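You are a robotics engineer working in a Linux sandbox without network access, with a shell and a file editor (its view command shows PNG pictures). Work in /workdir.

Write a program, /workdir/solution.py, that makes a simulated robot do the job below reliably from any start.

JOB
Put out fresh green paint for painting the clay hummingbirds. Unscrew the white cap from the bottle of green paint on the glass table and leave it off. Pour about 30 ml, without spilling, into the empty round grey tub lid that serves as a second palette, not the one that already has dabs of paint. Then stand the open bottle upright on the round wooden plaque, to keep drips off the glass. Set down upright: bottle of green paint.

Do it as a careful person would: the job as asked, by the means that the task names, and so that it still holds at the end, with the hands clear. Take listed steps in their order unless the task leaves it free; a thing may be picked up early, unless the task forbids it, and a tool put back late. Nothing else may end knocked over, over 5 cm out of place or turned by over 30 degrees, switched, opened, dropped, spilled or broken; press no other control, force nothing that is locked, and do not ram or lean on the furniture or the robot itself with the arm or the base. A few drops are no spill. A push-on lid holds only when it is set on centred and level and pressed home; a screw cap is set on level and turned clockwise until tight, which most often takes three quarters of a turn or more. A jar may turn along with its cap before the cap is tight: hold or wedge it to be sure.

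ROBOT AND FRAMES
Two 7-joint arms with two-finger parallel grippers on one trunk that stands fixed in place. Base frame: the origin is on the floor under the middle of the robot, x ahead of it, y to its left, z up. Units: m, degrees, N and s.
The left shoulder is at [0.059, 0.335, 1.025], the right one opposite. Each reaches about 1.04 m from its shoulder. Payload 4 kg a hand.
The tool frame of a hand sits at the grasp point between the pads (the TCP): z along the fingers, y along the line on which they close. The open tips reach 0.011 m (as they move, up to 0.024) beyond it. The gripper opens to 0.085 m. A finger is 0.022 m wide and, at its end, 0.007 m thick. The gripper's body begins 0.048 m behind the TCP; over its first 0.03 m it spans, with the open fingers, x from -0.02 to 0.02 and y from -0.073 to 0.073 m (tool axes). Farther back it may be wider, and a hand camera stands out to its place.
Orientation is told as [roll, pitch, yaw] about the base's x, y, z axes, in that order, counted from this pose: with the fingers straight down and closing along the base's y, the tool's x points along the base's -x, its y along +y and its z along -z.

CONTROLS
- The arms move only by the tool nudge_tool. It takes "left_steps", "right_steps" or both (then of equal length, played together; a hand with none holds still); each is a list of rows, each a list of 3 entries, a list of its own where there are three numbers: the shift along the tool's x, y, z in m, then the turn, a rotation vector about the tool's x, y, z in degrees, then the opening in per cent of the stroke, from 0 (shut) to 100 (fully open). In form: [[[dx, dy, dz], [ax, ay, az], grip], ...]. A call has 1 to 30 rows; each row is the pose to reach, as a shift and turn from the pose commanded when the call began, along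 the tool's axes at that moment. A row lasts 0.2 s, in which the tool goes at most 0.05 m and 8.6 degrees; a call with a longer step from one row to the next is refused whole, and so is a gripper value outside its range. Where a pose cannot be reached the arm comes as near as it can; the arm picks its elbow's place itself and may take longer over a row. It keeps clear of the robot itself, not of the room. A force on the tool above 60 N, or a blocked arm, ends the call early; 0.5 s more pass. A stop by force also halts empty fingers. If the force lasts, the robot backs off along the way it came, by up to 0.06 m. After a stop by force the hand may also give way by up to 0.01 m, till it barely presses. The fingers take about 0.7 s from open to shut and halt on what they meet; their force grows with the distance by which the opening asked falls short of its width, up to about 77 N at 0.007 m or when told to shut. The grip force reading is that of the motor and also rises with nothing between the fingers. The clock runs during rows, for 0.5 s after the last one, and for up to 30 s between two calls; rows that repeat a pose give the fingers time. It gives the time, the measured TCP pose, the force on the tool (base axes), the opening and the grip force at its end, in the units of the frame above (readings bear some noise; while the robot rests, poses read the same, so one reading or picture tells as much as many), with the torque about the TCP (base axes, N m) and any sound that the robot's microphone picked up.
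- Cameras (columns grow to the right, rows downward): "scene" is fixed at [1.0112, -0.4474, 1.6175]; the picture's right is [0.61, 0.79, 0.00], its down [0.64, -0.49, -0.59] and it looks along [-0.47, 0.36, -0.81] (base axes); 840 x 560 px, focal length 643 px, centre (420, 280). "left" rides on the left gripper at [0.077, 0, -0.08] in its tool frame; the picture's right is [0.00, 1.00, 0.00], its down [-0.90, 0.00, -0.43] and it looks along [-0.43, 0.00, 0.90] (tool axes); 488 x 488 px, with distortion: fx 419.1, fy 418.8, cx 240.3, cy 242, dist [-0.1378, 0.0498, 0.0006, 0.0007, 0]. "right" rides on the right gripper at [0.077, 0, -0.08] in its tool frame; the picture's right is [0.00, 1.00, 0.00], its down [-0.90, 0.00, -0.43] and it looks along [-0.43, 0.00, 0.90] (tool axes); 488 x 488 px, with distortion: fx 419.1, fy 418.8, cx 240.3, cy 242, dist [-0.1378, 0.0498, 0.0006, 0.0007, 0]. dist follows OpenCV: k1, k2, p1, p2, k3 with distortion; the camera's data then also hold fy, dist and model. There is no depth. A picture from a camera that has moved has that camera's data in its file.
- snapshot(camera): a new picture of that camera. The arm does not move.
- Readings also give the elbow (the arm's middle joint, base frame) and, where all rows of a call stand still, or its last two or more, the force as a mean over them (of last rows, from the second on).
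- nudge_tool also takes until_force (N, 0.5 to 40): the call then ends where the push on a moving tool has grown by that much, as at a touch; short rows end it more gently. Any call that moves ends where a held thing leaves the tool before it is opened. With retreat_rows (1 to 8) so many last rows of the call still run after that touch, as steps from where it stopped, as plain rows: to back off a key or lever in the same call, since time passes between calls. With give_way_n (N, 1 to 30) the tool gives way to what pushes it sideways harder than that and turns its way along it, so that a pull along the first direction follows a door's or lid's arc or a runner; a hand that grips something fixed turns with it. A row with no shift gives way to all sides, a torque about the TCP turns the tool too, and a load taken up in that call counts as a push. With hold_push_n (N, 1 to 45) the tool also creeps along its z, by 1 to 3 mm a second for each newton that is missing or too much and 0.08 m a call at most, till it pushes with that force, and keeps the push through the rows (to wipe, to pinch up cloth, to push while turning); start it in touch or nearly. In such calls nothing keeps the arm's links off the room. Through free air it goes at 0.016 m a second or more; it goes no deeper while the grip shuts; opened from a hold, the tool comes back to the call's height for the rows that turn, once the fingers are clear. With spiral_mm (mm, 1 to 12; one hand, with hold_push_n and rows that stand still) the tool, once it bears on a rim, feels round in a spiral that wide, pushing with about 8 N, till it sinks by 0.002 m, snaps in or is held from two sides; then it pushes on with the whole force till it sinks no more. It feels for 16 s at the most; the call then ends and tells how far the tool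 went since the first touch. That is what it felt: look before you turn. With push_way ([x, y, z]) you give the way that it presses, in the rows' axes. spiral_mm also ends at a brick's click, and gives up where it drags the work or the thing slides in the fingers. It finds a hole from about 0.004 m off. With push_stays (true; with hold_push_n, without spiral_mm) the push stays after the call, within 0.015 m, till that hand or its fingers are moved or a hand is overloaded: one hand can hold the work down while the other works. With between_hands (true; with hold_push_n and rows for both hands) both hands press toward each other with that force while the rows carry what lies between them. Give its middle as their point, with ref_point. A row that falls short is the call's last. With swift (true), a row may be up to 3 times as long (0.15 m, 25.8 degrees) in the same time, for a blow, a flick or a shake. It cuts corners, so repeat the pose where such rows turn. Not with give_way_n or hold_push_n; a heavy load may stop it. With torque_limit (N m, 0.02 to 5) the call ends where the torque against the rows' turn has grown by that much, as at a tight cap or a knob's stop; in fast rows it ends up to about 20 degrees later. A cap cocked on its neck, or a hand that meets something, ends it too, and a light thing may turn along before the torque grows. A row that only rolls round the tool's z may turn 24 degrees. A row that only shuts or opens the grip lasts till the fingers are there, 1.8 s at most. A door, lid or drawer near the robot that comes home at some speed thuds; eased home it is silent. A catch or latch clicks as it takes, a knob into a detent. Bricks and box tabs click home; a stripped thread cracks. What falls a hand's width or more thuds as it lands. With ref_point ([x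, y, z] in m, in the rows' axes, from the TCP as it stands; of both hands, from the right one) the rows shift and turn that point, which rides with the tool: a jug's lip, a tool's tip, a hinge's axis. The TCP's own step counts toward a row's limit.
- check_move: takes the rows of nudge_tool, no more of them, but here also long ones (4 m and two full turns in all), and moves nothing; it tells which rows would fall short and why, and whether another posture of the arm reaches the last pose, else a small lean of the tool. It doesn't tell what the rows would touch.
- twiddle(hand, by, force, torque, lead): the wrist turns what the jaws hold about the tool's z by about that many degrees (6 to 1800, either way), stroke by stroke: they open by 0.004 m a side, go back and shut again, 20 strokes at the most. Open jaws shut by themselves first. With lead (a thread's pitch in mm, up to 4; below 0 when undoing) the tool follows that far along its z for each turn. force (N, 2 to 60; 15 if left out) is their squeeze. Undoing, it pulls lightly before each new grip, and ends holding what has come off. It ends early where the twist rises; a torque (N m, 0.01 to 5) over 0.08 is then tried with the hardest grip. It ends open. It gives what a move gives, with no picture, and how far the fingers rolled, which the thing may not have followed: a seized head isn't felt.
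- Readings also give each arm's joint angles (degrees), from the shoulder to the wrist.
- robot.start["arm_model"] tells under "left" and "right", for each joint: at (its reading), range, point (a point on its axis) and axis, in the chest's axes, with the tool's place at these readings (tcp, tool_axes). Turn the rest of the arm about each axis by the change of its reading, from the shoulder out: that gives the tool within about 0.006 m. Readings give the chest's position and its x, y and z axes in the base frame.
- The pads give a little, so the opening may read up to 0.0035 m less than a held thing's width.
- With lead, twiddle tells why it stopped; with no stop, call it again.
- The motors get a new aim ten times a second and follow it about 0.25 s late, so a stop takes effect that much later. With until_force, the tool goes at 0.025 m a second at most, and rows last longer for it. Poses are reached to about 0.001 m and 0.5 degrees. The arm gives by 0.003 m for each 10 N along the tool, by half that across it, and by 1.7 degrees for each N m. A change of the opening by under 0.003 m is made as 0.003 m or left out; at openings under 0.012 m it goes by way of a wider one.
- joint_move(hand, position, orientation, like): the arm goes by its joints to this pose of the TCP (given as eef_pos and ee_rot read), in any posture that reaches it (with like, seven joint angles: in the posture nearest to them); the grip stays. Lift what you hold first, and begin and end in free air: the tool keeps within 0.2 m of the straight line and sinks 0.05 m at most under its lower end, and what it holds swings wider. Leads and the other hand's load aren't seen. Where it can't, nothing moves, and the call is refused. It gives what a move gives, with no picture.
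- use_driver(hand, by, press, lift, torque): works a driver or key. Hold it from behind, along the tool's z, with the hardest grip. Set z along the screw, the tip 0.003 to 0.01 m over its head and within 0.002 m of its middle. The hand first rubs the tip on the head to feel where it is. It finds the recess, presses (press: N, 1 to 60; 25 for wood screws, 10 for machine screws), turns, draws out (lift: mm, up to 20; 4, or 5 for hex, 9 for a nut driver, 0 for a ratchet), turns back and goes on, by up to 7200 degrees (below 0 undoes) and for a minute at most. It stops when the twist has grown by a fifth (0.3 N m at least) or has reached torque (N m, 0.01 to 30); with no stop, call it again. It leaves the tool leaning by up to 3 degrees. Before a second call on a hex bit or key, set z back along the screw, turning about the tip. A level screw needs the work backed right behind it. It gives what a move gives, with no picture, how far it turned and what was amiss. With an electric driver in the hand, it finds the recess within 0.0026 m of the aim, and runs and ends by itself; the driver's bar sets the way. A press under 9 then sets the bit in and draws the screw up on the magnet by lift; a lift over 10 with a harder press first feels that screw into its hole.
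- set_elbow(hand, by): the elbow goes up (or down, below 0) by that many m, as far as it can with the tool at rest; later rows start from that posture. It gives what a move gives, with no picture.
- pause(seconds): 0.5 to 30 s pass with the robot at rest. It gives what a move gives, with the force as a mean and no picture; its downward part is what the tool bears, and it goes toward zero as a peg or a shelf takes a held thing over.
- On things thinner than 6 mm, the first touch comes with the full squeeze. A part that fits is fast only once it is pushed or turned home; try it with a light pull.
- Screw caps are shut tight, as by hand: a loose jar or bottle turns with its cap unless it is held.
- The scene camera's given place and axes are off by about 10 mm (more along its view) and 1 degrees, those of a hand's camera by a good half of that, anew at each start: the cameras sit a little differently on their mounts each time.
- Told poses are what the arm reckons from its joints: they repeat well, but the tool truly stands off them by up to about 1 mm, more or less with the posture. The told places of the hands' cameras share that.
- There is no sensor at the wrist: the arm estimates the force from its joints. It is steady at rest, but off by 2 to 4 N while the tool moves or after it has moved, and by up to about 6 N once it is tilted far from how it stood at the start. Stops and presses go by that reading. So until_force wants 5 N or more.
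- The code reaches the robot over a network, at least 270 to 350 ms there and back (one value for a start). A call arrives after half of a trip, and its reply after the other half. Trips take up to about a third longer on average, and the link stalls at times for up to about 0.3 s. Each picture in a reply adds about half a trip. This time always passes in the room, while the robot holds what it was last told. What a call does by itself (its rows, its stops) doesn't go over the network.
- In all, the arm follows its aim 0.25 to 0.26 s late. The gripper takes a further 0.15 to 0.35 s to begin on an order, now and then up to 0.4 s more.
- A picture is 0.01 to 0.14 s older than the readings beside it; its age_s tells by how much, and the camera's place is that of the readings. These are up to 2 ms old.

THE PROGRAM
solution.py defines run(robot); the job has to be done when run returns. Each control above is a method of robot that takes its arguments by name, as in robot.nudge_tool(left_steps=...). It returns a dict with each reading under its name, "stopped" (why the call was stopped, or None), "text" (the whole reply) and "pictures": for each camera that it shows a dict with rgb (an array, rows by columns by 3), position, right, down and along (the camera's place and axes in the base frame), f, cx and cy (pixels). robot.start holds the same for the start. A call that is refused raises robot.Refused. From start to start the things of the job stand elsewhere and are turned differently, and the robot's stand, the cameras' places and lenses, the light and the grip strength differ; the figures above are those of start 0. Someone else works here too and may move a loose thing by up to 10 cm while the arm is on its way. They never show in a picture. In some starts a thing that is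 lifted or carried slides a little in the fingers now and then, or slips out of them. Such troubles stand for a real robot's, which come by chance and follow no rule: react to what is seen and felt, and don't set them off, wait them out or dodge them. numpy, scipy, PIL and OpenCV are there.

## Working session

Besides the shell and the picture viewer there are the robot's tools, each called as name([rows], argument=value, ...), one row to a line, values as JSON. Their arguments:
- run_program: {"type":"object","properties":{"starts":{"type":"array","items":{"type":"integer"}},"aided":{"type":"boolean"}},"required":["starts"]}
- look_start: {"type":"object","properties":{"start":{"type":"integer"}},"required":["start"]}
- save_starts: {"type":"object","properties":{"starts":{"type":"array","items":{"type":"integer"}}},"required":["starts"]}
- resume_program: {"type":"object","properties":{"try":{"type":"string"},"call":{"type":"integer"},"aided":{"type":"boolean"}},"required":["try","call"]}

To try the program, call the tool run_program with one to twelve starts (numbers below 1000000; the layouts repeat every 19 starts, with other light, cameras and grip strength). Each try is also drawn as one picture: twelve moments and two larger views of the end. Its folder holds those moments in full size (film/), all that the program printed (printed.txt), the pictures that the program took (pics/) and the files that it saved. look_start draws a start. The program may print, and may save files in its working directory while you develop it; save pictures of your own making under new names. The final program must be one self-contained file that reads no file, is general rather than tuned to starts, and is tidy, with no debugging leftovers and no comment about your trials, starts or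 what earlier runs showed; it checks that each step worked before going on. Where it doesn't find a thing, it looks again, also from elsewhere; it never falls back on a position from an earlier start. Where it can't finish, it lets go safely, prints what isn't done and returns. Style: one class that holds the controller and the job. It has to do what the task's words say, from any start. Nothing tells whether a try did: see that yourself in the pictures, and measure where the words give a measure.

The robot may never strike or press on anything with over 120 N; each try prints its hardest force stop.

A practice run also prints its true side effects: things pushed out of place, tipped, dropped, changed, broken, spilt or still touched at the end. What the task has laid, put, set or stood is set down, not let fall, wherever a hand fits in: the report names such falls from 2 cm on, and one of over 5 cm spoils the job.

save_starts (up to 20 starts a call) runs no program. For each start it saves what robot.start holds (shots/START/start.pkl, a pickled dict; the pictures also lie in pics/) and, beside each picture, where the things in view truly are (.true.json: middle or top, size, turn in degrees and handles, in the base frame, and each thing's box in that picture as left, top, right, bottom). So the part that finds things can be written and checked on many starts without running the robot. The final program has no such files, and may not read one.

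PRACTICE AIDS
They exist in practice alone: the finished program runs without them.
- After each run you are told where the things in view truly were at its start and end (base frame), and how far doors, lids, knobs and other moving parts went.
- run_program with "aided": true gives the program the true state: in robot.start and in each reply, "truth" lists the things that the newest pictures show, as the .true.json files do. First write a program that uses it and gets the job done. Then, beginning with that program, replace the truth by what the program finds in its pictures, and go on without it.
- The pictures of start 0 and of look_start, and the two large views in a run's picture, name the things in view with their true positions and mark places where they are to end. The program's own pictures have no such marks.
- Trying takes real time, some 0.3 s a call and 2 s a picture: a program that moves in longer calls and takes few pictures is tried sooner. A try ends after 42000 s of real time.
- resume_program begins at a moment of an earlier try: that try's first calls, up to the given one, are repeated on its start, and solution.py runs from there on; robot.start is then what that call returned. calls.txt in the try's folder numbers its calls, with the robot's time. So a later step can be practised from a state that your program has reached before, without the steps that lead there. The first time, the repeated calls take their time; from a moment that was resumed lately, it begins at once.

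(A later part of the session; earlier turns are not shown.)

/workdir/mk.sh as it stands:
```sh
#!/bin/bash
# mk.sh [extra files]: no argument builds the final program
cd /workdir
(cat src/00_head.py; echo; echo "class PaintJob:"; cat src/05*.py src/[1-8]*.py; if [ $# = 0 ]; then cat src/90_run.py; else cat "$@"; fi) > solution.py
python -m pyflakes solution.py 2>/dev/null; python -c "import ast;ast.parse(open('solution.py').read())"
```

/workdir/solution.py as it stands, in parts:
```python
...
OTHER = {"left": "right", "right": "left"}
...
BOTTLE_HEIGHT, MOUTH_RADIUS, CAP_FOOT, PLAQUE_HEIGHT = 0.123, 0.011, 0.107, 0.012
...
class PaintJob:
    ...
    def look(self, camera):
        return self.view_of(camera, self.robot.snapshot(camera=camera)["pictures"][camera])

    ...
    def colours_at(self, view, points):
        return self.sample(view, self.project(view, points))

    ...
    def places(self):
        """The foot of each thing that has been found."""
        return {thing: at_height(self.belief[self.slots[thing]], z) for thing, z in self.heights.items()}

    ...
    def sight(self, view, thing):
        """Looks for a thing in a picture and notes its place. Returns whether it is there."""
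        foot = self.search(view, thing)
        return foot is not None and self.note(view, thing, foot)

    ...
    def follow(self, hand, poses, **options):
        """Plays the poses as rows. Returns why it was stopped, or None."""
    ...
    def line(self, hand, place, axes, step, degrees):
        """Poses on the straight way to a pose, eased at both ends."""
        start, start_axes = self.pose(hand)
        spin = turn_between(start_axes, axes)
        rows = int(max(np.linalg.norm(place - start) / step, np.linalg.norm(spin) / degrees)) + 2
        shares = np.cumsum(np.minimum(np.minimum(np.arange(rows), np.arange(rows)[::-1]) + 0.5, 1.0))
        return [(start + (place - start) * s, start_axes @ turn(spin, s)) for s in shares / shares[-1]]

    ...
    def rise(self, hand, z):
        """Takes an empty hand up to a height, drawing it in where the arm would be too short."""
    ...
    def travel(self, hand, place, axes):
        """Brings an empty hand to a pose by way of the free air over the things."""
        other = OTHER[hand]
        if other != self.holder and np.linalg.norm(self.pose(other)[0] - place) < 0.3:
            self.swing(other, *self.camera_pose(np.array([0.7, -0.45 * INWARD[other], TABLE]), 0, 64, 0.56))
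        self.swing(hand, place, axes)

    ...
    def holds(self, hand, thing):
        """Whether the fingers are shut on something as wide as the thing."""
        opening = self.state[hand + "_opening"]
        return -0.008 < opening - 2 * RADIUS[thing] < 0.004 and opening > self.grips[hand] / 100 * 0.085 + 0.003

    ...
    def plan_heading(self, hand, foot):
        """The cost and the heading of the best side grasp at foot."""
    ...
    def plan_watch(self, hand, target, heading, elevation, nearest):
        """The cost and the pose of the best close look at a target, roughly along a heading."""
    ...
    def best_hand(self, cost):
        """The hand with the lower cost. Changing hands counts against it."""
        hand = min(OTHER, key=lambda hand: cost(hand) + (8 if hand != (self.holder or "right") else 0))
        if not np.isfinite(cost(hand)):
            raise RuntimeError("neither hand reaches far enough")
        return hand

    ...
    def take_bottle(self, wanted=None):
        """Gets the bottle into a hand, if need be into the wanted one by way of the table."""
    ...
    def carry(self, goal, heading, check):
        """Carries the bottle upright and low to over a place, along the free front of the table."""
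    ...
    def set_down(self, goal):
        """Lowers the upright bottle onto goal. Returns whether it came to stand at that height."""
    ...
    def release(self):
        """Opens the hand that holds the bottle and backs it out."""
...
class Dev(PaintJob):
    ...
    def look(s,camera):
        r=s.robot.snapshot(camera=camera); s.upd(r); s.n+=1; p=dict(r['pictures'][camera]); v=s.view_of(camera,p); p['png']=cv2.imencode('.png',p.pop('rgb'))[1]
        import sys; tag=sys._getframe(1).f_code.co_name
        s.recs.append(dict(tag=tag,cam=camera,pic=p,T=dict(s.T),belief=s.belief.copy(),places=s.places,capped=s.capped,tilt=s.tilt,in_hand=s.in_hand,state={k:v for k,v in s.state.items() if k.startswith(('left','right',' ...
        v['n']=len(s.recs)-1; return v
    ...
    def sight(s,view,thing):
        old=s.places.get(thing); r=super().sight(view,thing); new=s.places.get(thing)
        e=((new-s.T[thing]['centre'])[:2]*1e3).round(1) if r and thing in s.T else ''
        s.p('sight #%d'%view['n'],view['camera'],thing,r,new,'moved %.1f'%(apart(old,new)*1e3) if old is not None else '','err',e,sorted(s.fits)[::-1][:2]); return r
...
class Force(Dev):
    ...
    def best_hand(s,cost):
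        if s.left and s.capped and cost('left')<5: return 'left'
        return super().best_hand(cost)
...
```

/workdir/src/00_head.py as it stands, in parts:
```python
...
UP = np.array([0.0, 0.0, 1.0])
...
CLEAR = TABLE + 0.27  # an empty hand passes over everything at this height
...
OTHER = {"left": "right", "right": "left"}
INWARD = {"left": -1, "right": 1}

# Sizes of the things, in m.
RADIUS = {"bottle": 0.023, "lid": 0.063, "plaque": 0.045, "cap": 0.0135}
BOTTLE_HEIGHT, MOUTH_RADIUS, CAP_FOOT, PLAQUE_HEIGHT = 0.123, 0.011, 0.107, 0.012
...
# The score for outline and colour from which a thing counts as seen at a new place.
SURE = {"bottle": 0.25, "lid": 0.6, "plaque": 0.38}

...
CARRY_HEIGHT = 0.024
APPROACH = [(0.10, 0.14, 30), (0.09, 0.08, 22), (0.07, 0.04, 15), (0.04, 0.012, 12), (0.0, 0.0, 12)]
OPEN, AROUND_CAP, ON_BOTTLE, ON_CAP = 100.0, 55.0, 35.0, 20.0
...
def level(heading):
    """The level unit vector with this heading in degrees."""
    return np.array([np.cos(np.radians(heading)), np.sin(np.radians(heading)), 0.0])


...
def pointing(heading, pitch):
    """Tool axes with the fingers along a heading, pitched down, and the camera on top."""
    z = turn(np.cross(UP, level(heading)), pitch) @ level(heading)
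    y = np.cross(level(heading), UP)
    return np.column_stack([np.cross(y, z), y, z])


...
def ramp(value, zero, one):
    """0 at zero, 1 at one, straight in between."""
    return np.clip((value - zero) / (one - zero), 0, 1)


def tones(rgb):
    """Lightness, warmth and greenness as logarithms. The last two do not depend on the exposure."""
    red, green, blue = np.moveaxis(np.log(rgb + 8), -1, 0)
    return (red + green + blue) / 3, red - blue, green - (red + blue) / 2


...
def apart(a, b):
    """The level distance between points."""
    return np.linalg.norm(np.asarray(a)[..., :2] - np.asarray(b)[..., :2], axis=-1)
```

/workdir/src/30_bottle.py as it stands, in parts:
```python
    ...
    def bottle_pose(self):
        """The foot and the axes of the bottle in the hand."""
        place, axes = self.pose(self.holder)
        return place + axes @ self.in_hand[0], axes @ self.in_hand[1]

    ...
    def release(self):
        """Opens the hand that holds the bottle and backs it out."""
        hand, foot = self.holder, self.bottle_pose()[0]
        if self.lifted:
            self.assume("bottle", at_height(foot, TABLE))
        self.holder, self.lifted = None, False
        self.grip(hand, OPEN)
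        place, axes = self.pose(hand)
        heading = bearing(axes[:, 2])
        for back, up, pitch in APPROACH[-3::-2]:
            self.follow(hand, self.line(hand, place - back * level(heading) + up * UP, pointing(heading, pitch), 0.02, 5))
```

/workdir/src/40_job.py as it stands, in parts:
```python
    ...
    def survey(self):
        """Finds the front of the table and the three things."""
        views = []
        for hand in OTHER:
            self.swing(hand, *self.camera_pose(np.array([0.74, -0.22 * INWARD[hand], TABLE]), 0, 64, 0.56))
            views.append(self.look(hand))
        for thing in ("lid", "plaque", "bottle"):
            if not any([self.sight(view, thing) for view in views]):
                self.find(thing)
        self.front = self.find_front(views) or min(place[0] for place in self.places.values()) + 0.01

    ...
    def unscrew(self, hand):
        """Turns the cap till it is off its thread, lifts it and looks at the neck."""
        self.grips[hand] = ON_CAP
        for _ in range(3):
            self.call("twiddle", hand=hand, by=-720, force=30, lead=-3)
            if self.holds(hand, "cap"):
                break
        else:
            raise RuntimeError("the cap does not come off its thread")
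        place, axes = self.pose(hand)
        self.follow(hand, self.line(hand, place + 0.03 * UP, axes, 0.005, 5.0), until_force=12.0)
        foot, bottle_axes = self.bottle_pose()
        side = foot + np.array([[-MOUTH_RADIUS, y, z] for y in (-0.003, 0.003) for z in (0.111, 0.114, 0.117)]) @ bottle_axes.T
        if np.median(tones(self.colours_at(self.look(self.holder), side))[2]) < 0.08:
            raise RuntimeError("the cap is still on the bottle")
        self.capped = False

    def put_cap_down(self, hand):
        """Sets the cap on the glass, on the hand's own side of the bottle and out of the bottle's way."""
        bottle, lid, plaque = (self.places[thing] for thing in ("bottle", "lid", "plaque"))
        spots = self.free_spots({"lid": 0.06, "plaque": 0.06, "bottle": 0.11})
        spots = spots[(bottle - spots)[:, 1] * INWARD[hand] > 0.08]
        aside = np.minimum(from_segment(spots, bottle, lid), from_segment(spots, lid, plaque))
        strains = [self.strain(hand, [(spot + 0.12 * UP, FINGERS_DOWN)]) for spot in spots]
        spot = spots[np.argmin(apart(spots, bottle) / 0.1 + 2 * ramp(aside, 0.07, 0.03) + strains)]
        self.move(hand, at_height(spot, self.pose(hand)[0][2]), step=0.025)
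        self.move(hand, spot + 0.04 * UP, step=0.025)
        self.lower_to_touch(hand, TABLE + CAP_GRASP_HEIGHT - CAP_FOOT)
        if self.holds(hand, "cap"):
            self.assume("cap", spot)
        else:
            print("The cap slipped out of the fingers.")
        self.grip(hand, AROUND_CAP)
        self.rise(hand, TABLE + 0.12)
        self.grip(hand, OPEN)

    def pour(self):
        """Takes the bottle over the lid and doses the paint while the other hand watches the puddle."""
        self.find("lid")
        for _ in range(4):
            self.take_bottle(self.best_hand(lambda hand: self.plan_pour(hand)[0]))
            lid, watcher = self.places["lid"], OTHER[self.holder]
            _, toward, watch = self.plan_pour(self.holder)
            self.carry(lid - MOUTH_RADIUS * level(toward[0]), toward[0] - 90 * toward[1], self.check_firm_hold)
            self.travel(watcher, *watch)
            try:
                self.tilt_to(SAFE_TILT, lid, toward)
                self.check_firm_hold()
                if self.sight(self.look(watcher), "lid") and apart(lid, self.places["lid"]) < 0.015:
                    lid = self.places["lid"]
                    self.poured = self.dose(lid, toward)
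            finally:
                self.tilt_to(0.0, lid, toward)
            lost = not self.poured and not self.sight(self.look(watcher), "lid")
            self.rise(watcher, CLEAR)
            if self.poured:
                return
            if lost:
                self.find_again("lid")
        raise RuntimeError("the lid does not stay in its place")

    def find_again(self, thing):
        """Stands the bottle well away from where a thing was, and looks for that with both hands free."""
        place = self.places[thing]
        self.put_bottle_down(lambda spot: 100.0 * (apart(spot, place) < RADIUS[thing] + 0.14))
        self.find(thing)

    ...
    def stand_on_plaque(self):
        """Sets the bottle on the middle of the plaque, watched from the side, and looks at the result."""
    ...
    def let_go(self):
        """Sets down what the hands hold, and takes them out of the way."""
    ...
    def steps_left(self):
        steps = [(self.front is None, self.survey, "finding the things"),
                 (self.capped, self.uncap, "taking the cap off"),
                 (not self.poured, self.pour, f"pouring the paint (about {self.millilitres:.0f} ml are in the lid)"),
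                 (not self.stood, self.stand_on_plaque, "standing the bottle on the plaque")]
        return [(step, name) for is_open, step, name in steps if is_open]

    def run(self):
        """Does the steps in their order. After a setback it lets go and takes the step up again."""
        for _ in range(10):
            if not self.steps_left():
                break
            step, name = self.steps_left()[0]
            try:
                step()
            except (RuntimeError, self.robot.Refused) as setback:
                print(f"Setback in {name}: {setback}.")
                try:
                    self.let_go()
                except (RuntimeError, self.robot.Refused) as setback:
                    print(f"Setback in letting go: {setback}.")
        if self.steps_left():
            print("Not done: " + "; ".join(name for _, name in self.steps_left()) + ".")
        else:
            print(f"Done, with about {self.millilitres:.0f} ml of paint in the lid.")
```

```bash
cd /workdir && python - <<'E'
def sub(p,*pairs):
    s=open(p).read()
    for a,b in pairs:
        assert s.count(a)==1,(p,a,s.count(a))
        s=s.replace(a,b)
    open(p,'w').write(s)
sub('src/00_head.py',
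 ('SURE = {"bottle": 0.25, "lid": 0.6, "plaque": 0.38}','SURE = {"lid": 0.48, "plaque": 0.36, "bottle": 0.25}'),
 ('''INWARD = {"left": -1, "right": 1}
''','''INWARD = {"left": -1, "right": 1}
THINGS = ("lid", "plaque", "bottle")
'''),
 ('''APPROACH = [''','''# The way in to the bottle: how far back, how far up and how far pitched the hand is at each look.
APPROACH = ['''))
sub('src/40_job.py',
 ('''        for thing in ("lid", "plaque", "bottle"):
''','''        for thing in THINGS:
'''),
 ('''        self.follow(hand, self.line(hand, place + 0.03 * UP, axes, 0.005, 5.0), until_force=12.0)
        foot, bottle_axes = self.bottle_pose()
        side = foot + np.array([[-MOUTH_RADIUS, y, z] for y in (-0.003, 0.003) for z in (0.111, 0.114, 0.117)]) @ bottle_axes.T
        if np.median(tones(self.colours_at(self.look(self.holder), side))[2]) < 0.08:
            raise RuntimeError("the cap is still on the bottle")
        self.capped = False
''','''        stopped = self.follow(hand, self.line(hand, place + 0.03 * UP, axes, 0.005, 5.0), until_force=12.0)
        if (stopped and self.holds(hand, "cap")) or not self.neck_is_bare():
            raise RuntimeError("the cap is still on the bottle")
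        self.capped = False

    def neck_is_bare(self):
        """Whether the holding hand's camera sees the green neck where the white cap was."""
        foot, axes = self.bottle_pose()
        side = np.array([[-MOUTH_RADIUS, y, z] for y in (-0.003, 0.003) for z in (0.111, 0.114, 0.117)])
        return np.median(tones(self.colours_at(self.look(self.holder), foot + side @ axes.T))[2]) > 0.09
'''),
 ('''        bottle, lid, plaque = (self.places[thing] for thing in ("bottle", "lid", "plaque"))
''','''        lid, plaque, bottle = (self.places[thing] for thing in THINGS)
'''),
 ('''        spots = spots[(bottle - spots)[:, 1] * INWARD[hand] > 0.08]
''','''        across = ramp((bottle - spots)[:, 1] * INWARD[hand], 0.08, 0.0)
'''),
 ('''apart(spots, bottle) / 0.1 + 2 * ramp(aside, 0.07, 0.03) + strains)]''','''apart(spots, bottle) / 0.1 + 50 * across + 2 * ramp(aside, 0.07, 0.03) + strains)]'''),
 ('''                    self.rise(watcher, CLEAR)
                    return
                seen = ''','''                    self.rise(watcher, CLEAR)
                    if self.stood:
                        return
                    raise RuntimeError("the bottle is not seen on the plaque")
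                seen = '''),
 ('''        steps = [(self.front is None, self.survey, "finding the things"),
''','''        missing = [thing for thing in THINGS if thing not in self.places]
        steps = [(missing or self.front is None, self.survey, "finding the things"),
'''))
s=open('src/40_job.py').read()
a=s.index('    def run(self):')
s=s[:a]+'''    def run(self):
        """Does the steps in their order. After a setback it lets go and takes the step up again."""
        setbacks = 0
        while self.steps_left() and setbacks < 8:
            step, name = self.steps_left()[0]
            if not self.attempt(step, name):
                setbacks += 1
                self.attempt(self.let_go, "letting go")
        if self.steps_left():
            print("Not done: " + "; ".join(name for _, name in self.steps_left()) + ".")
        else:
            print(f"Done, with about {self.millilitres:.0f} ml of paint in the lid.")

    @staticmethod
    def attempt(step, name):
        try:
            step()
        except Exception as setback:
            print(f"Setback in {name}: {setback}.")
            return False
        return True
'''
s=s.replace('''        steps = [(missing or self.front is None, self.survey, "finding the things"),
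                 (self.capped, self.uncap, "taking the cap off"),
                 (not self.poured, self.pour, f"pouring the paint (about {self.millilitres:.0f} ml are in the lid)"),
''','''        steps = [(missing or self.front is None, self.survey, "finding the things"),
                 (self.capped, self.uncap, "taking the cap off"),
                 (not self.poured, self.pour, f"pouring the paint (about {self.millilitres:.0f} ml are in the lid)"),
''')
open('src/40_job.py','w').write(s)
sub('src/30_bottle.py',
 ('''            self.follow(hand, self.line(hand, place - back * level(heading) + up * UP, pointing(heading, pitch), 0.02, 5))''',
  '''            away = place - back * level(heading) + up * UP
            self.follow(hand, self.line(hand, away, pointing(heading, pitch), 0.02, 5.0))'''))
E
./mk.sh; awk 'length>120' solution.py; wc -l solution.py; sed -n '/# -* the job/,$p' solution.py
```

```text
994 solution.py
    # ------------------------------------------------------------------ the job

    def survey(self):
        """Finds the front of the table and the three things."""
        views = []
        for hand in OTHER:
            self.swing(hand, *self.camera_pose(np.array([0.74, -0.22 * INWARD[hand], TABLE]), 0, 64, 0.56))
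            views.append(self.look(hand))
        for thing in THINGS:
            if not any([self.sight(view, thing) for view in views]):
                self.find(thing)
        self.front = self.find_front(views) or min(place[0] for place in self.places.values()) + 0.01

    def uncap(self):
        """One hand holds the bottle on the table while the other unscrews the cap and sets it aside."""
        self.take_bottle()
        helper, start = OTHER[self.holder], self.places["bottle"]
        if self.cap_strain(helper, start) > 0.5:
            spot, heading = self.plan_standing(
                self.holder, lambda spot: self.cap_strain(helper, spot) + apart(spot, start) / 0.2)
            self.carry(spot, heading, self.check_firm_hold)
            if not self.set_down(spot):
                raise RuntimeError("the bottle does not stand on the table")
        self.reach_for_cap(helper)
        self.unscrew(helper)
        self.put_cap_down(helper)

    def reach_for_cap(self, hand):
        """Centres the hand on the cap from two opposite views, and lowers the fingers around it."""
        heading = bearing(self.pose(self.holder)[1][:, 2])
        over = (CAP_GRASP_HEIGHT + 0.04) * UP
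        self.grip(hand, AROUND_CAP)
        self.travel(hand, self.places["bottle"] + over, pointing(heading - 80, 90))
        for roll in (80, 0):
            if not self.sight(self.look(hand), "bottle"):
                raise RuntimeError("the cap is not seen from above")
            self.move(hand, self.places["bottle"] + over, pointing(heading + roll, 90))
        self.sight(self.look(self.holder), "bottle")
        down = self.line(hand, self.places["bottle"] + CAP_GRASP_HEIGHT * UP, self.pose(hand)[1], 0.005, 5.0)
        if self.follow(hand, down, until_force=12.0):
            raise RuntimeError("the fingers do not get around the cap")

    def unscrew(self, hand):
        """Turns the cap till it is off its thread, lifts it and looks at the neck."""
        self.grips[hand] = ON_CAP
        for _ in range(3):
            self.call("twiddle", hand=hand, by=-720, force=30, lead=-3)
            if self.holds(hand, "cap"):
                break
        else:
            raise RuntimeError("the cap does not come off its thread")
        place, axes = self.pose(hand)
        stopped = self.follow(hand, self.line(hand, place + 0.03 * UP, axes, 0.005, 5.0), until_force=12.0)
        if (stopped and self.holds(hand, "cap")) or not self.neck_is_bare():
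            raise RuntimeError("the cap is still on the bottle")
        self.capped = False

    def neck_is_bare(self):
        """Whether the holding hand's camera sees the green neck where the white cap was."""
        foot, axes = self.bottle_pose()
        side = np.array([[-MOUTH_RADIUS, y, z] for y in (-0.003, 0.003) for z in (0.111, 0.114, 0.117)])
        return np.median(tones(self.colours_at(self.look(self.holder), foot + side @ axes.T))[2]) > 0.09

    def put_cap_down(self, hand):
        """Sets the cap on the glass, on the hand's own side of the bottle and out of the bottle's way."""
        lid, plaque, bottle = (self.places[thing] for thing in THINGS)
        spots = self.free_spots({"lid": 0.06, "plaque": 0.06, "bottle": 0.11})
        across = ramp((bottle - spots)[:, 1] * INWARD[hand], 0.08, 0.0)
        aside = np.minimum(from_segment(spots, bottle, lid), from_segment(spots, lid, plaque))
        strains = [self.strain(hand, [(spot + 0.12 * UP, FINGERS_DOWN)]) for spot in spots]
        spot = spots[np.argmin(apart(spots, bottle) / 0.1 + 50 * across + 2 * ramp(aside, 0.07, 0.03) + strains)]
        self.move(hand, at_height(spot, self.pose(hand)[0][2]), step=0.025)
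        self.move(hand, spot + 0.04 * UP, step=0.025)
        self.lower_to_touch(hand, TABLE + CAP_GRASP_HEIGHT - CAP_FOOT)
        if self.holds(hand, "cap"):
            self.assume("cap", spot)
        else:
            print("The cap slipped out of the fingers.")
        self.grip(hand, AROUND_CAP)
        self.rise(hand, TABLE + 0.12)
        self.grip(hand, OPEN)

    def pour(self):
        """Takes the bottle over the lid and doses the paint while the other hand watches the puddle."""
        self.find("lid")
        for _ in range(4):
            self.take_bottle(self.best_hand(lambda hand: self.plan_pour(hand)[0]))
            lid, watcher = self.places["lid"], OTHER[self.holder]
            _, toward, watch = self.plan_pour(self.holder)
            self.carry(lid - MOUTH_RADIUS * level(toward[0]), toward[0] - 90 * toward[1], self.check_firm_hold)
            self.travel(watcher, *watch)
            try:
                self.tilt_to(SAFE_TILT, lid, toward)
                self.check_firm_hold()
                if self.sight(self.look(watcher), "lid") and apart(lid, self.places["lid"]) < 0.015:
                    lid = self.places["lid"]
                    self.poured = self.dose(lid, toward)
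            finally:
                self.tilt_to(0.0, lid, toward)
            lost = not self.poured and not self.sight(self.look(watcher), "lid")
            self.rise(watcher, CLEAR)
            if self.poured:
                return
            if lost:
                self.find_again("lid")
        raise RuntimeError("the lid does not stay in its place")

    def find_again(self, thing):
        """Stands the bottle well away from where a thing was, and looks for that with both hands free."""
        place = self.places[thing]
        self.put_bottle_down(lambda spot: 100.0 * (apart(spot, place) < RADIUS[thing] + 0.14))
        self.find(thing)

    def tilt_to(self, tilt, lid, toward, rest=0):
        """Turns the bottle about its lip, which stays over the lid's middle, and rests for so many rows."""
        tilts = np.linspace(self.tilt, tilt, int(abs(tilt - self.tilt) / 4) + 2)[1:].tolist() + [tilt] * rest
        self.tilt = tilt
        stopped = self.follow(self.holder, [self.pour_pose(lid, toward, angle, self.in_hand) for angle in tilts])
        if stopped:
            raise RuntimeError(f"the pouring hand was stopped: {stopped}")

    def measure_paint(self):
        """The millilitres in the lid, or None if the lid has been moved."""
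        view = self.look(OTHER[self.holder])
        foot = self.search(view, "lid")
        if foot is None or apart(foot, self.places["lid"]) > 0.012:
            return None
        self.millilitres = (self.puddle_area(view) / PUDDLE) ** 1.25
        return self.millilitres

    def dose(self, lid, toward):
        """Pours, lets the puddle settle and tops it up till it is right. Returns False if the lid is moved."""
        self.pouring = True
        tilt = SAFE_TILT + 18
        for _ in range(20):
            if self.measure_paint() is None:
                return False
            if self.millilitres > DOSE - 3:
                return True
            tilt = self.trickle(tilt, lid, toward)
            self.tilt_to(SAFE_TILT, lid, toward)
            self.call("pause", seconds=6)
        raise RuntimeError("the puddle does not grow")

    def trickle(self, tilt, lid, toward):
        """Keeps up a thin stream by tilting on little by little, till the dose is all but out. Returns the tilt.

        It also ends where the stream stalls: thick paint that is tilted much further from rest comes in a gush.
        """
        clock, flowing = self.state["clock"], tilt
        while tilt < FULL_TILT:
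            self.tilt_to(tilt, lid, toward, rest=3)
            before, amount = self.millilitres, self.measure_paint()
            if amount is None:
                return tilt
            gain, period, clock = amount - before, self.state["clock"] - clock, self.state["clock"]
            if gain > 0.5 or amount == 0:
                flowing = tilt
            if amount + gain / 2 + AFTERFLOW > DOSE or tilt > flowing + 2:
                return tilt
            wanted = np.clip((DOSE - amount) / 9, 0.75, 1.4)
            tilt += 3.0 if amount == 0 else np.clip(1.7 * wanted - 0.9 * gain / period, -3.0, 1.2)
            self.check_hold()
        raise RuntimeError("the bottle gives no more paint")

    def stand_on_plaque(self):
        """Sets the bottle on the middle of the plaque, watched from the side, and looks at the result."""
        for _ in range(5):
            self.take_bottle(self.best_hand(lambda hand: self.plan_heading(hand, self.places["plaque"])[0]))
            plaque, hand, watcher = self.places["plaque"], self.holder, OTHER[self.holder]
            heading = self.plan_heading(hand, plaque)[1]
            view_heading = heading - 85 * INWARD[hand]
            self.carry(plaque, heading, self.check_firm_hold)
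            self.travel(watcher, *self.plan_watch(watcher, plaque, view_heading, 36, 0.34)[1])
            seen = self.sight(self.look(watcher), "plaque")
            if not seen:
                self.carry(plaque - [0, 0.1 * INWARD[hand], 0], heading, self.check_firm_hold)
                seen = self.sight(self.look(watcher), "plaque")
                self.carry(plaque, heading, self.check_firm_hold)
            if seen and apart(plaque, self.places["plaque"]) < 0.012:
                stands = self.set_down(self.places["plaque"] + PLAQUE_HEIGHT * UP)
                self.sight(self.look(watcher), "plaque")
                if stands and apart(self.places["bottle"], self.places["plaque"]) < 0.012:
                    self.release()
                    self.stood = self.stands_on_plaque([self.look(watcher), self.look(hand)])
                    self.rise(watcher, CLEAR)
                    if self.stood:
                        return
                    raise RuntimeError("the bottle is not seen on the plaque")
                seen = apart(plaque, self.places["plaque"]) > 0.012
            self.rise(watcher, CLEAR)
            if not seen:
                self.find_again("plaque")
        raise RuntimeError("the bottle could not be brought over the plaque")

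    def stands_on_plaque(self, views):
        seen = [any([self.sight(view, thing) for view in views]) for thing in ("plaque", "bottle")]
        return all(seen) and apart(self.places["bottle"], self.places["plaque"]) < 0.018

    def let_go(self):
        """Sets down what the hands hold, and takes them out of the way."""
        for hand in OTHER:
            if hand != self.holder:
                if self.holds(hand, "cap") and not self.capped:
                    self.put_cap_down(hand)
                self.grip(hand, OPEN)
                self.rise(hand, CLEAR)
        if self.holder and self.lifted and self.holds(self.holder, "bottle"):
            try:
                self.put_bottle_down(lambda spot: 0.0)
            except (RuntimeError, self.robot.Refused):
                if self.holds(self.holder, "bottle"):
                    self.lower_to_touch(self.holder, TABLE + GRASP_HEIGHT)
        if self.holder:
            self.release()

    def steps_left(self):
        missing = [thing for thing in THINGS if thing not in self.places]
        steps = [(missing or self.front is None, self.survey, "finding the things"),
                 (self.capped, self.uncap, "taking the cap off"),
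                 (not self.poured, self.pour, f"pouring the paint (about {self.millilitres:.0f} ml are in the lid)"),
                 (not self.stood, self.stand_on_plaque, "standing the bottle on the plaque")]
        return [(step, name) for is_open, step, name in steps if is_open]

    def run(self):
        """Does the steps in their order. After a setback it lets go and takes the step up again."""
        setbacks = 0
        while self.steps_left() and setbacks < 8:
            step, name = self.steps_left()[0]
            if not self.attempt(step, name):
                setbacks += 1
                self.attempt(self.let_go, "letting go")
        if self.steps_left():
            print("Not done: " + "; ".join(name for _, name in self.steps_left()) + ".")
        else:
            print(f"Done, with about {self.millilitres:.0f} ml of paint in the lid.")

    @staticmethod
    def attempt(step, name):
        try:
            step()
        except Exception as setback:
            print(f"Setback in {name}: {setback}.")
            return False
        return True


def run(robot):
    PaintJob(robot).run()
```

```bash
cd /workdir && python - <<'E'
p='src/40_job.py'; s=open(p).read()
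a=s.index('    def stand_on_plaque(self):'); b=s.index('    def let_go(')
s=s[:a]+'''    def stand_on_plaque(self):
        """Sets the bottle on the middle of the plaque, watched from the side, and looks at the result."""
        for _ in range(5):
            self.take_bottle(self.best_hand(lambda hand: self.plan_heading(hand, self.places["plaque"])[0]))
            plaque, watcher = self.places["plaque"], OTHER[self.holder]
            if self.hover_over_plaque() and self.lower_onto_plaque():
                break
            self.rise(watcher, CLEAR)
            if apart(plaque, self.places["plaque"]) < 0.012:
                self.find_again("plaque")
        else:
            raise RuntimeError("the bottle could not be brought over the plaque")
        self.release()
        views = [self.look(hand) for hand in OTHER]
        self.rise(watcher, CLEAR)
        seen = [any([self.sight(view, thing) for view in views]) for thing in ("plaque", "bottle")]
        if not all(seen) or apart(self.places["bottle"], self.places["plaque"]) > 0.018:
            raise RuntimeError("the bottle is not seen on the plaque")
        self.stood = True

    def hover_over_plaque(self):
        """Carries the bottle to the plaque's place. Returns whether the other hand sees it still there."""
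        plaque, watcher, inward = self.places["plaque"], OTHER[self.holder], INWARD[self.holder]
        heading = self.plan_heading(self.holder, plaque)[1]
        self.carry(plaque, heading, self.check_firm_hold)
        self.travel(watcher, *self.plan_watch(watcher, plaque, heading - 85 * inward, 36, 0.34)[1])
        seen = self.sight(self.look(watcher), "plaque")
        if not seen:  # the bottle and its shadow may hide it
            self.carry(plaque - [0, 0.1 * inward, 0], heading, self.check_firm_hold)
            seen = self.sight(self.look(watcher), "plaque")
            self.carry(plaque, heading, self.check_firm_hold)
        return seen and apart(plaque, self.places["plaque"]) < 0.012

    def lower_onto_plaque(self):
        """Returns whether the bottle came to stand at the plaque's height and on its middle."""
        stands = self.set_down(self.places["plaque"] + PLAQUE_HEIGHT * UP)
        self.sight(self.look(OTHER[self.holder]), "plaque")
        return stands and apart(self.places["bottle"], self.places["plaque"]) < 0.012

'''+s[b:]
open(p,'w').write(s)
E
./mk.sh; awk 'length>120' solution.py; python - <<'E'
import ast,re
src=open('/workdir/solution.py').read(); t=ast.parse(src)
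names=[n.name for n in ast.walk(t) if isinstance(n,ast.FunctionDef)]+[x.id for n in t.body if isinstance(n,ast.Assign) for tg in n.targets for x in ast.walk(tg) if isinstance(x,ast.Name)]
print([n for n in names if len(re.findall(r'\b'+n+r'\b',src))<2])
E
sed -n 112,140p solution.py; grep -n -B2 -A1 "# ---" solution.py | head -50; cp solution.py dev/final1.py
```

```text
['__init__']
def at_height(point, z):
    return np.array([point[0], point[1], z])


def apart(a, b):
    """The level distance between points."""
    return np.linalg.norm(np.asarray(a)[..., :2] - np.asarray(b)[..., :2], axis=-1)


class PaintJob:
    """Sees, plans and moves. One hand holds the bottle, the other unscrews the cap and watches."""

    def __init__(self, robot):
        self.robot, self.state = robot, robot.start
        self.grips = dict.fromkeys(OTHER, OPEN)
        self.shoulders = {hand: np.add(robot.start["arm_model"][hand]["point"][1], robot.start["chest position"])
                          for hand in OTHER}
        self.gains = {camera: self.white_balance(picture) for camera, picture in robot.start["pictures"].items()}
        self.holder, self.in_hand, self.lifted, self.tilt = None, None, False, 0.0
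        self.capped, self.pouring, self.poured, self.stood = True, False, False, False
        self.front, self.millilitres = None, 0.0
        self.start_belief()
    # ----------------------------------------------------------------- cameras

    def look(self, camera):
        return self.view_of(camera, self.robot.snapshot(camera=camera)["pictures"][camera])

    @staticmethod
    def white_balance(picture):
132-        self.front, self.millilitres = None, 0.0
133-        self.start_belief()
134:    # ----------------------------------------------------------------- cameras
135-
--
193-        return float(xs[3 + depth.argmax()]) if depth.max() > 0.25 else None
194-
195:    # ---------------------------------------------------------------- outlines
196-
--
265-        return foot, support
266-
267:    # ------------------------------------------------- places and camera mounts
268-
--
308-        return True
309-
310:    # ----------------------------------------------------------------- finding
311-
--
402-            return 0.0
403-        return cv2.contourArea(cv2.convexHull(max(patches, key=cv2.contourArea))) * 0.05 ** 2
404:    # ------------------------------------------------------------------ motion
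405-
--
495-        return self.pose(hand)[0][2] - expected
496-
497:    # ---------------------------------------------------------------- planning
498-
--
597-        return min(options, key=lambda option: option[0])
598-
599:    # ------------------------------------------------------ handling the bottle
600-
--
744-            self.follow(hand, self.line(hand, away, pointing(heading, pitch), 0.02, 5.0))
745-
746:    # ------------------------------------------------------------------ the job
747-
```

```bash
cd /workdir && for f in src/10_camera.py src/20_motion.py; do sed -i '1i\\' $f; done; ./mk.sh; grep -n -B1 "# ---" solution.py | grep -v "^--" | cut -c1-60; python -m pycodestyle --max-line-length=120 solution.py 2>&1 | head; cp solution.py dev/final1.py; grep -n -E "open\(|pickle|truth|import " solution.py
```

```text
134-
135:    # --------------------------------------------------
195-
196:    # --------------------------------------------------
267-
268:    # ------------------------------------------------- 
310-
311:    # --------------------------------------------------
405-
406:    # --------------------------------------------------
498-
499:    # --------------------------------------------------
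600-
601:    # --------------------------------------------------
747-
748:    # --------------------------------------------------
python3.13: No module named pycodestyle
2:import cv2
3:import numpy as np
4:from scipy.spatial.transform import Rotation
```

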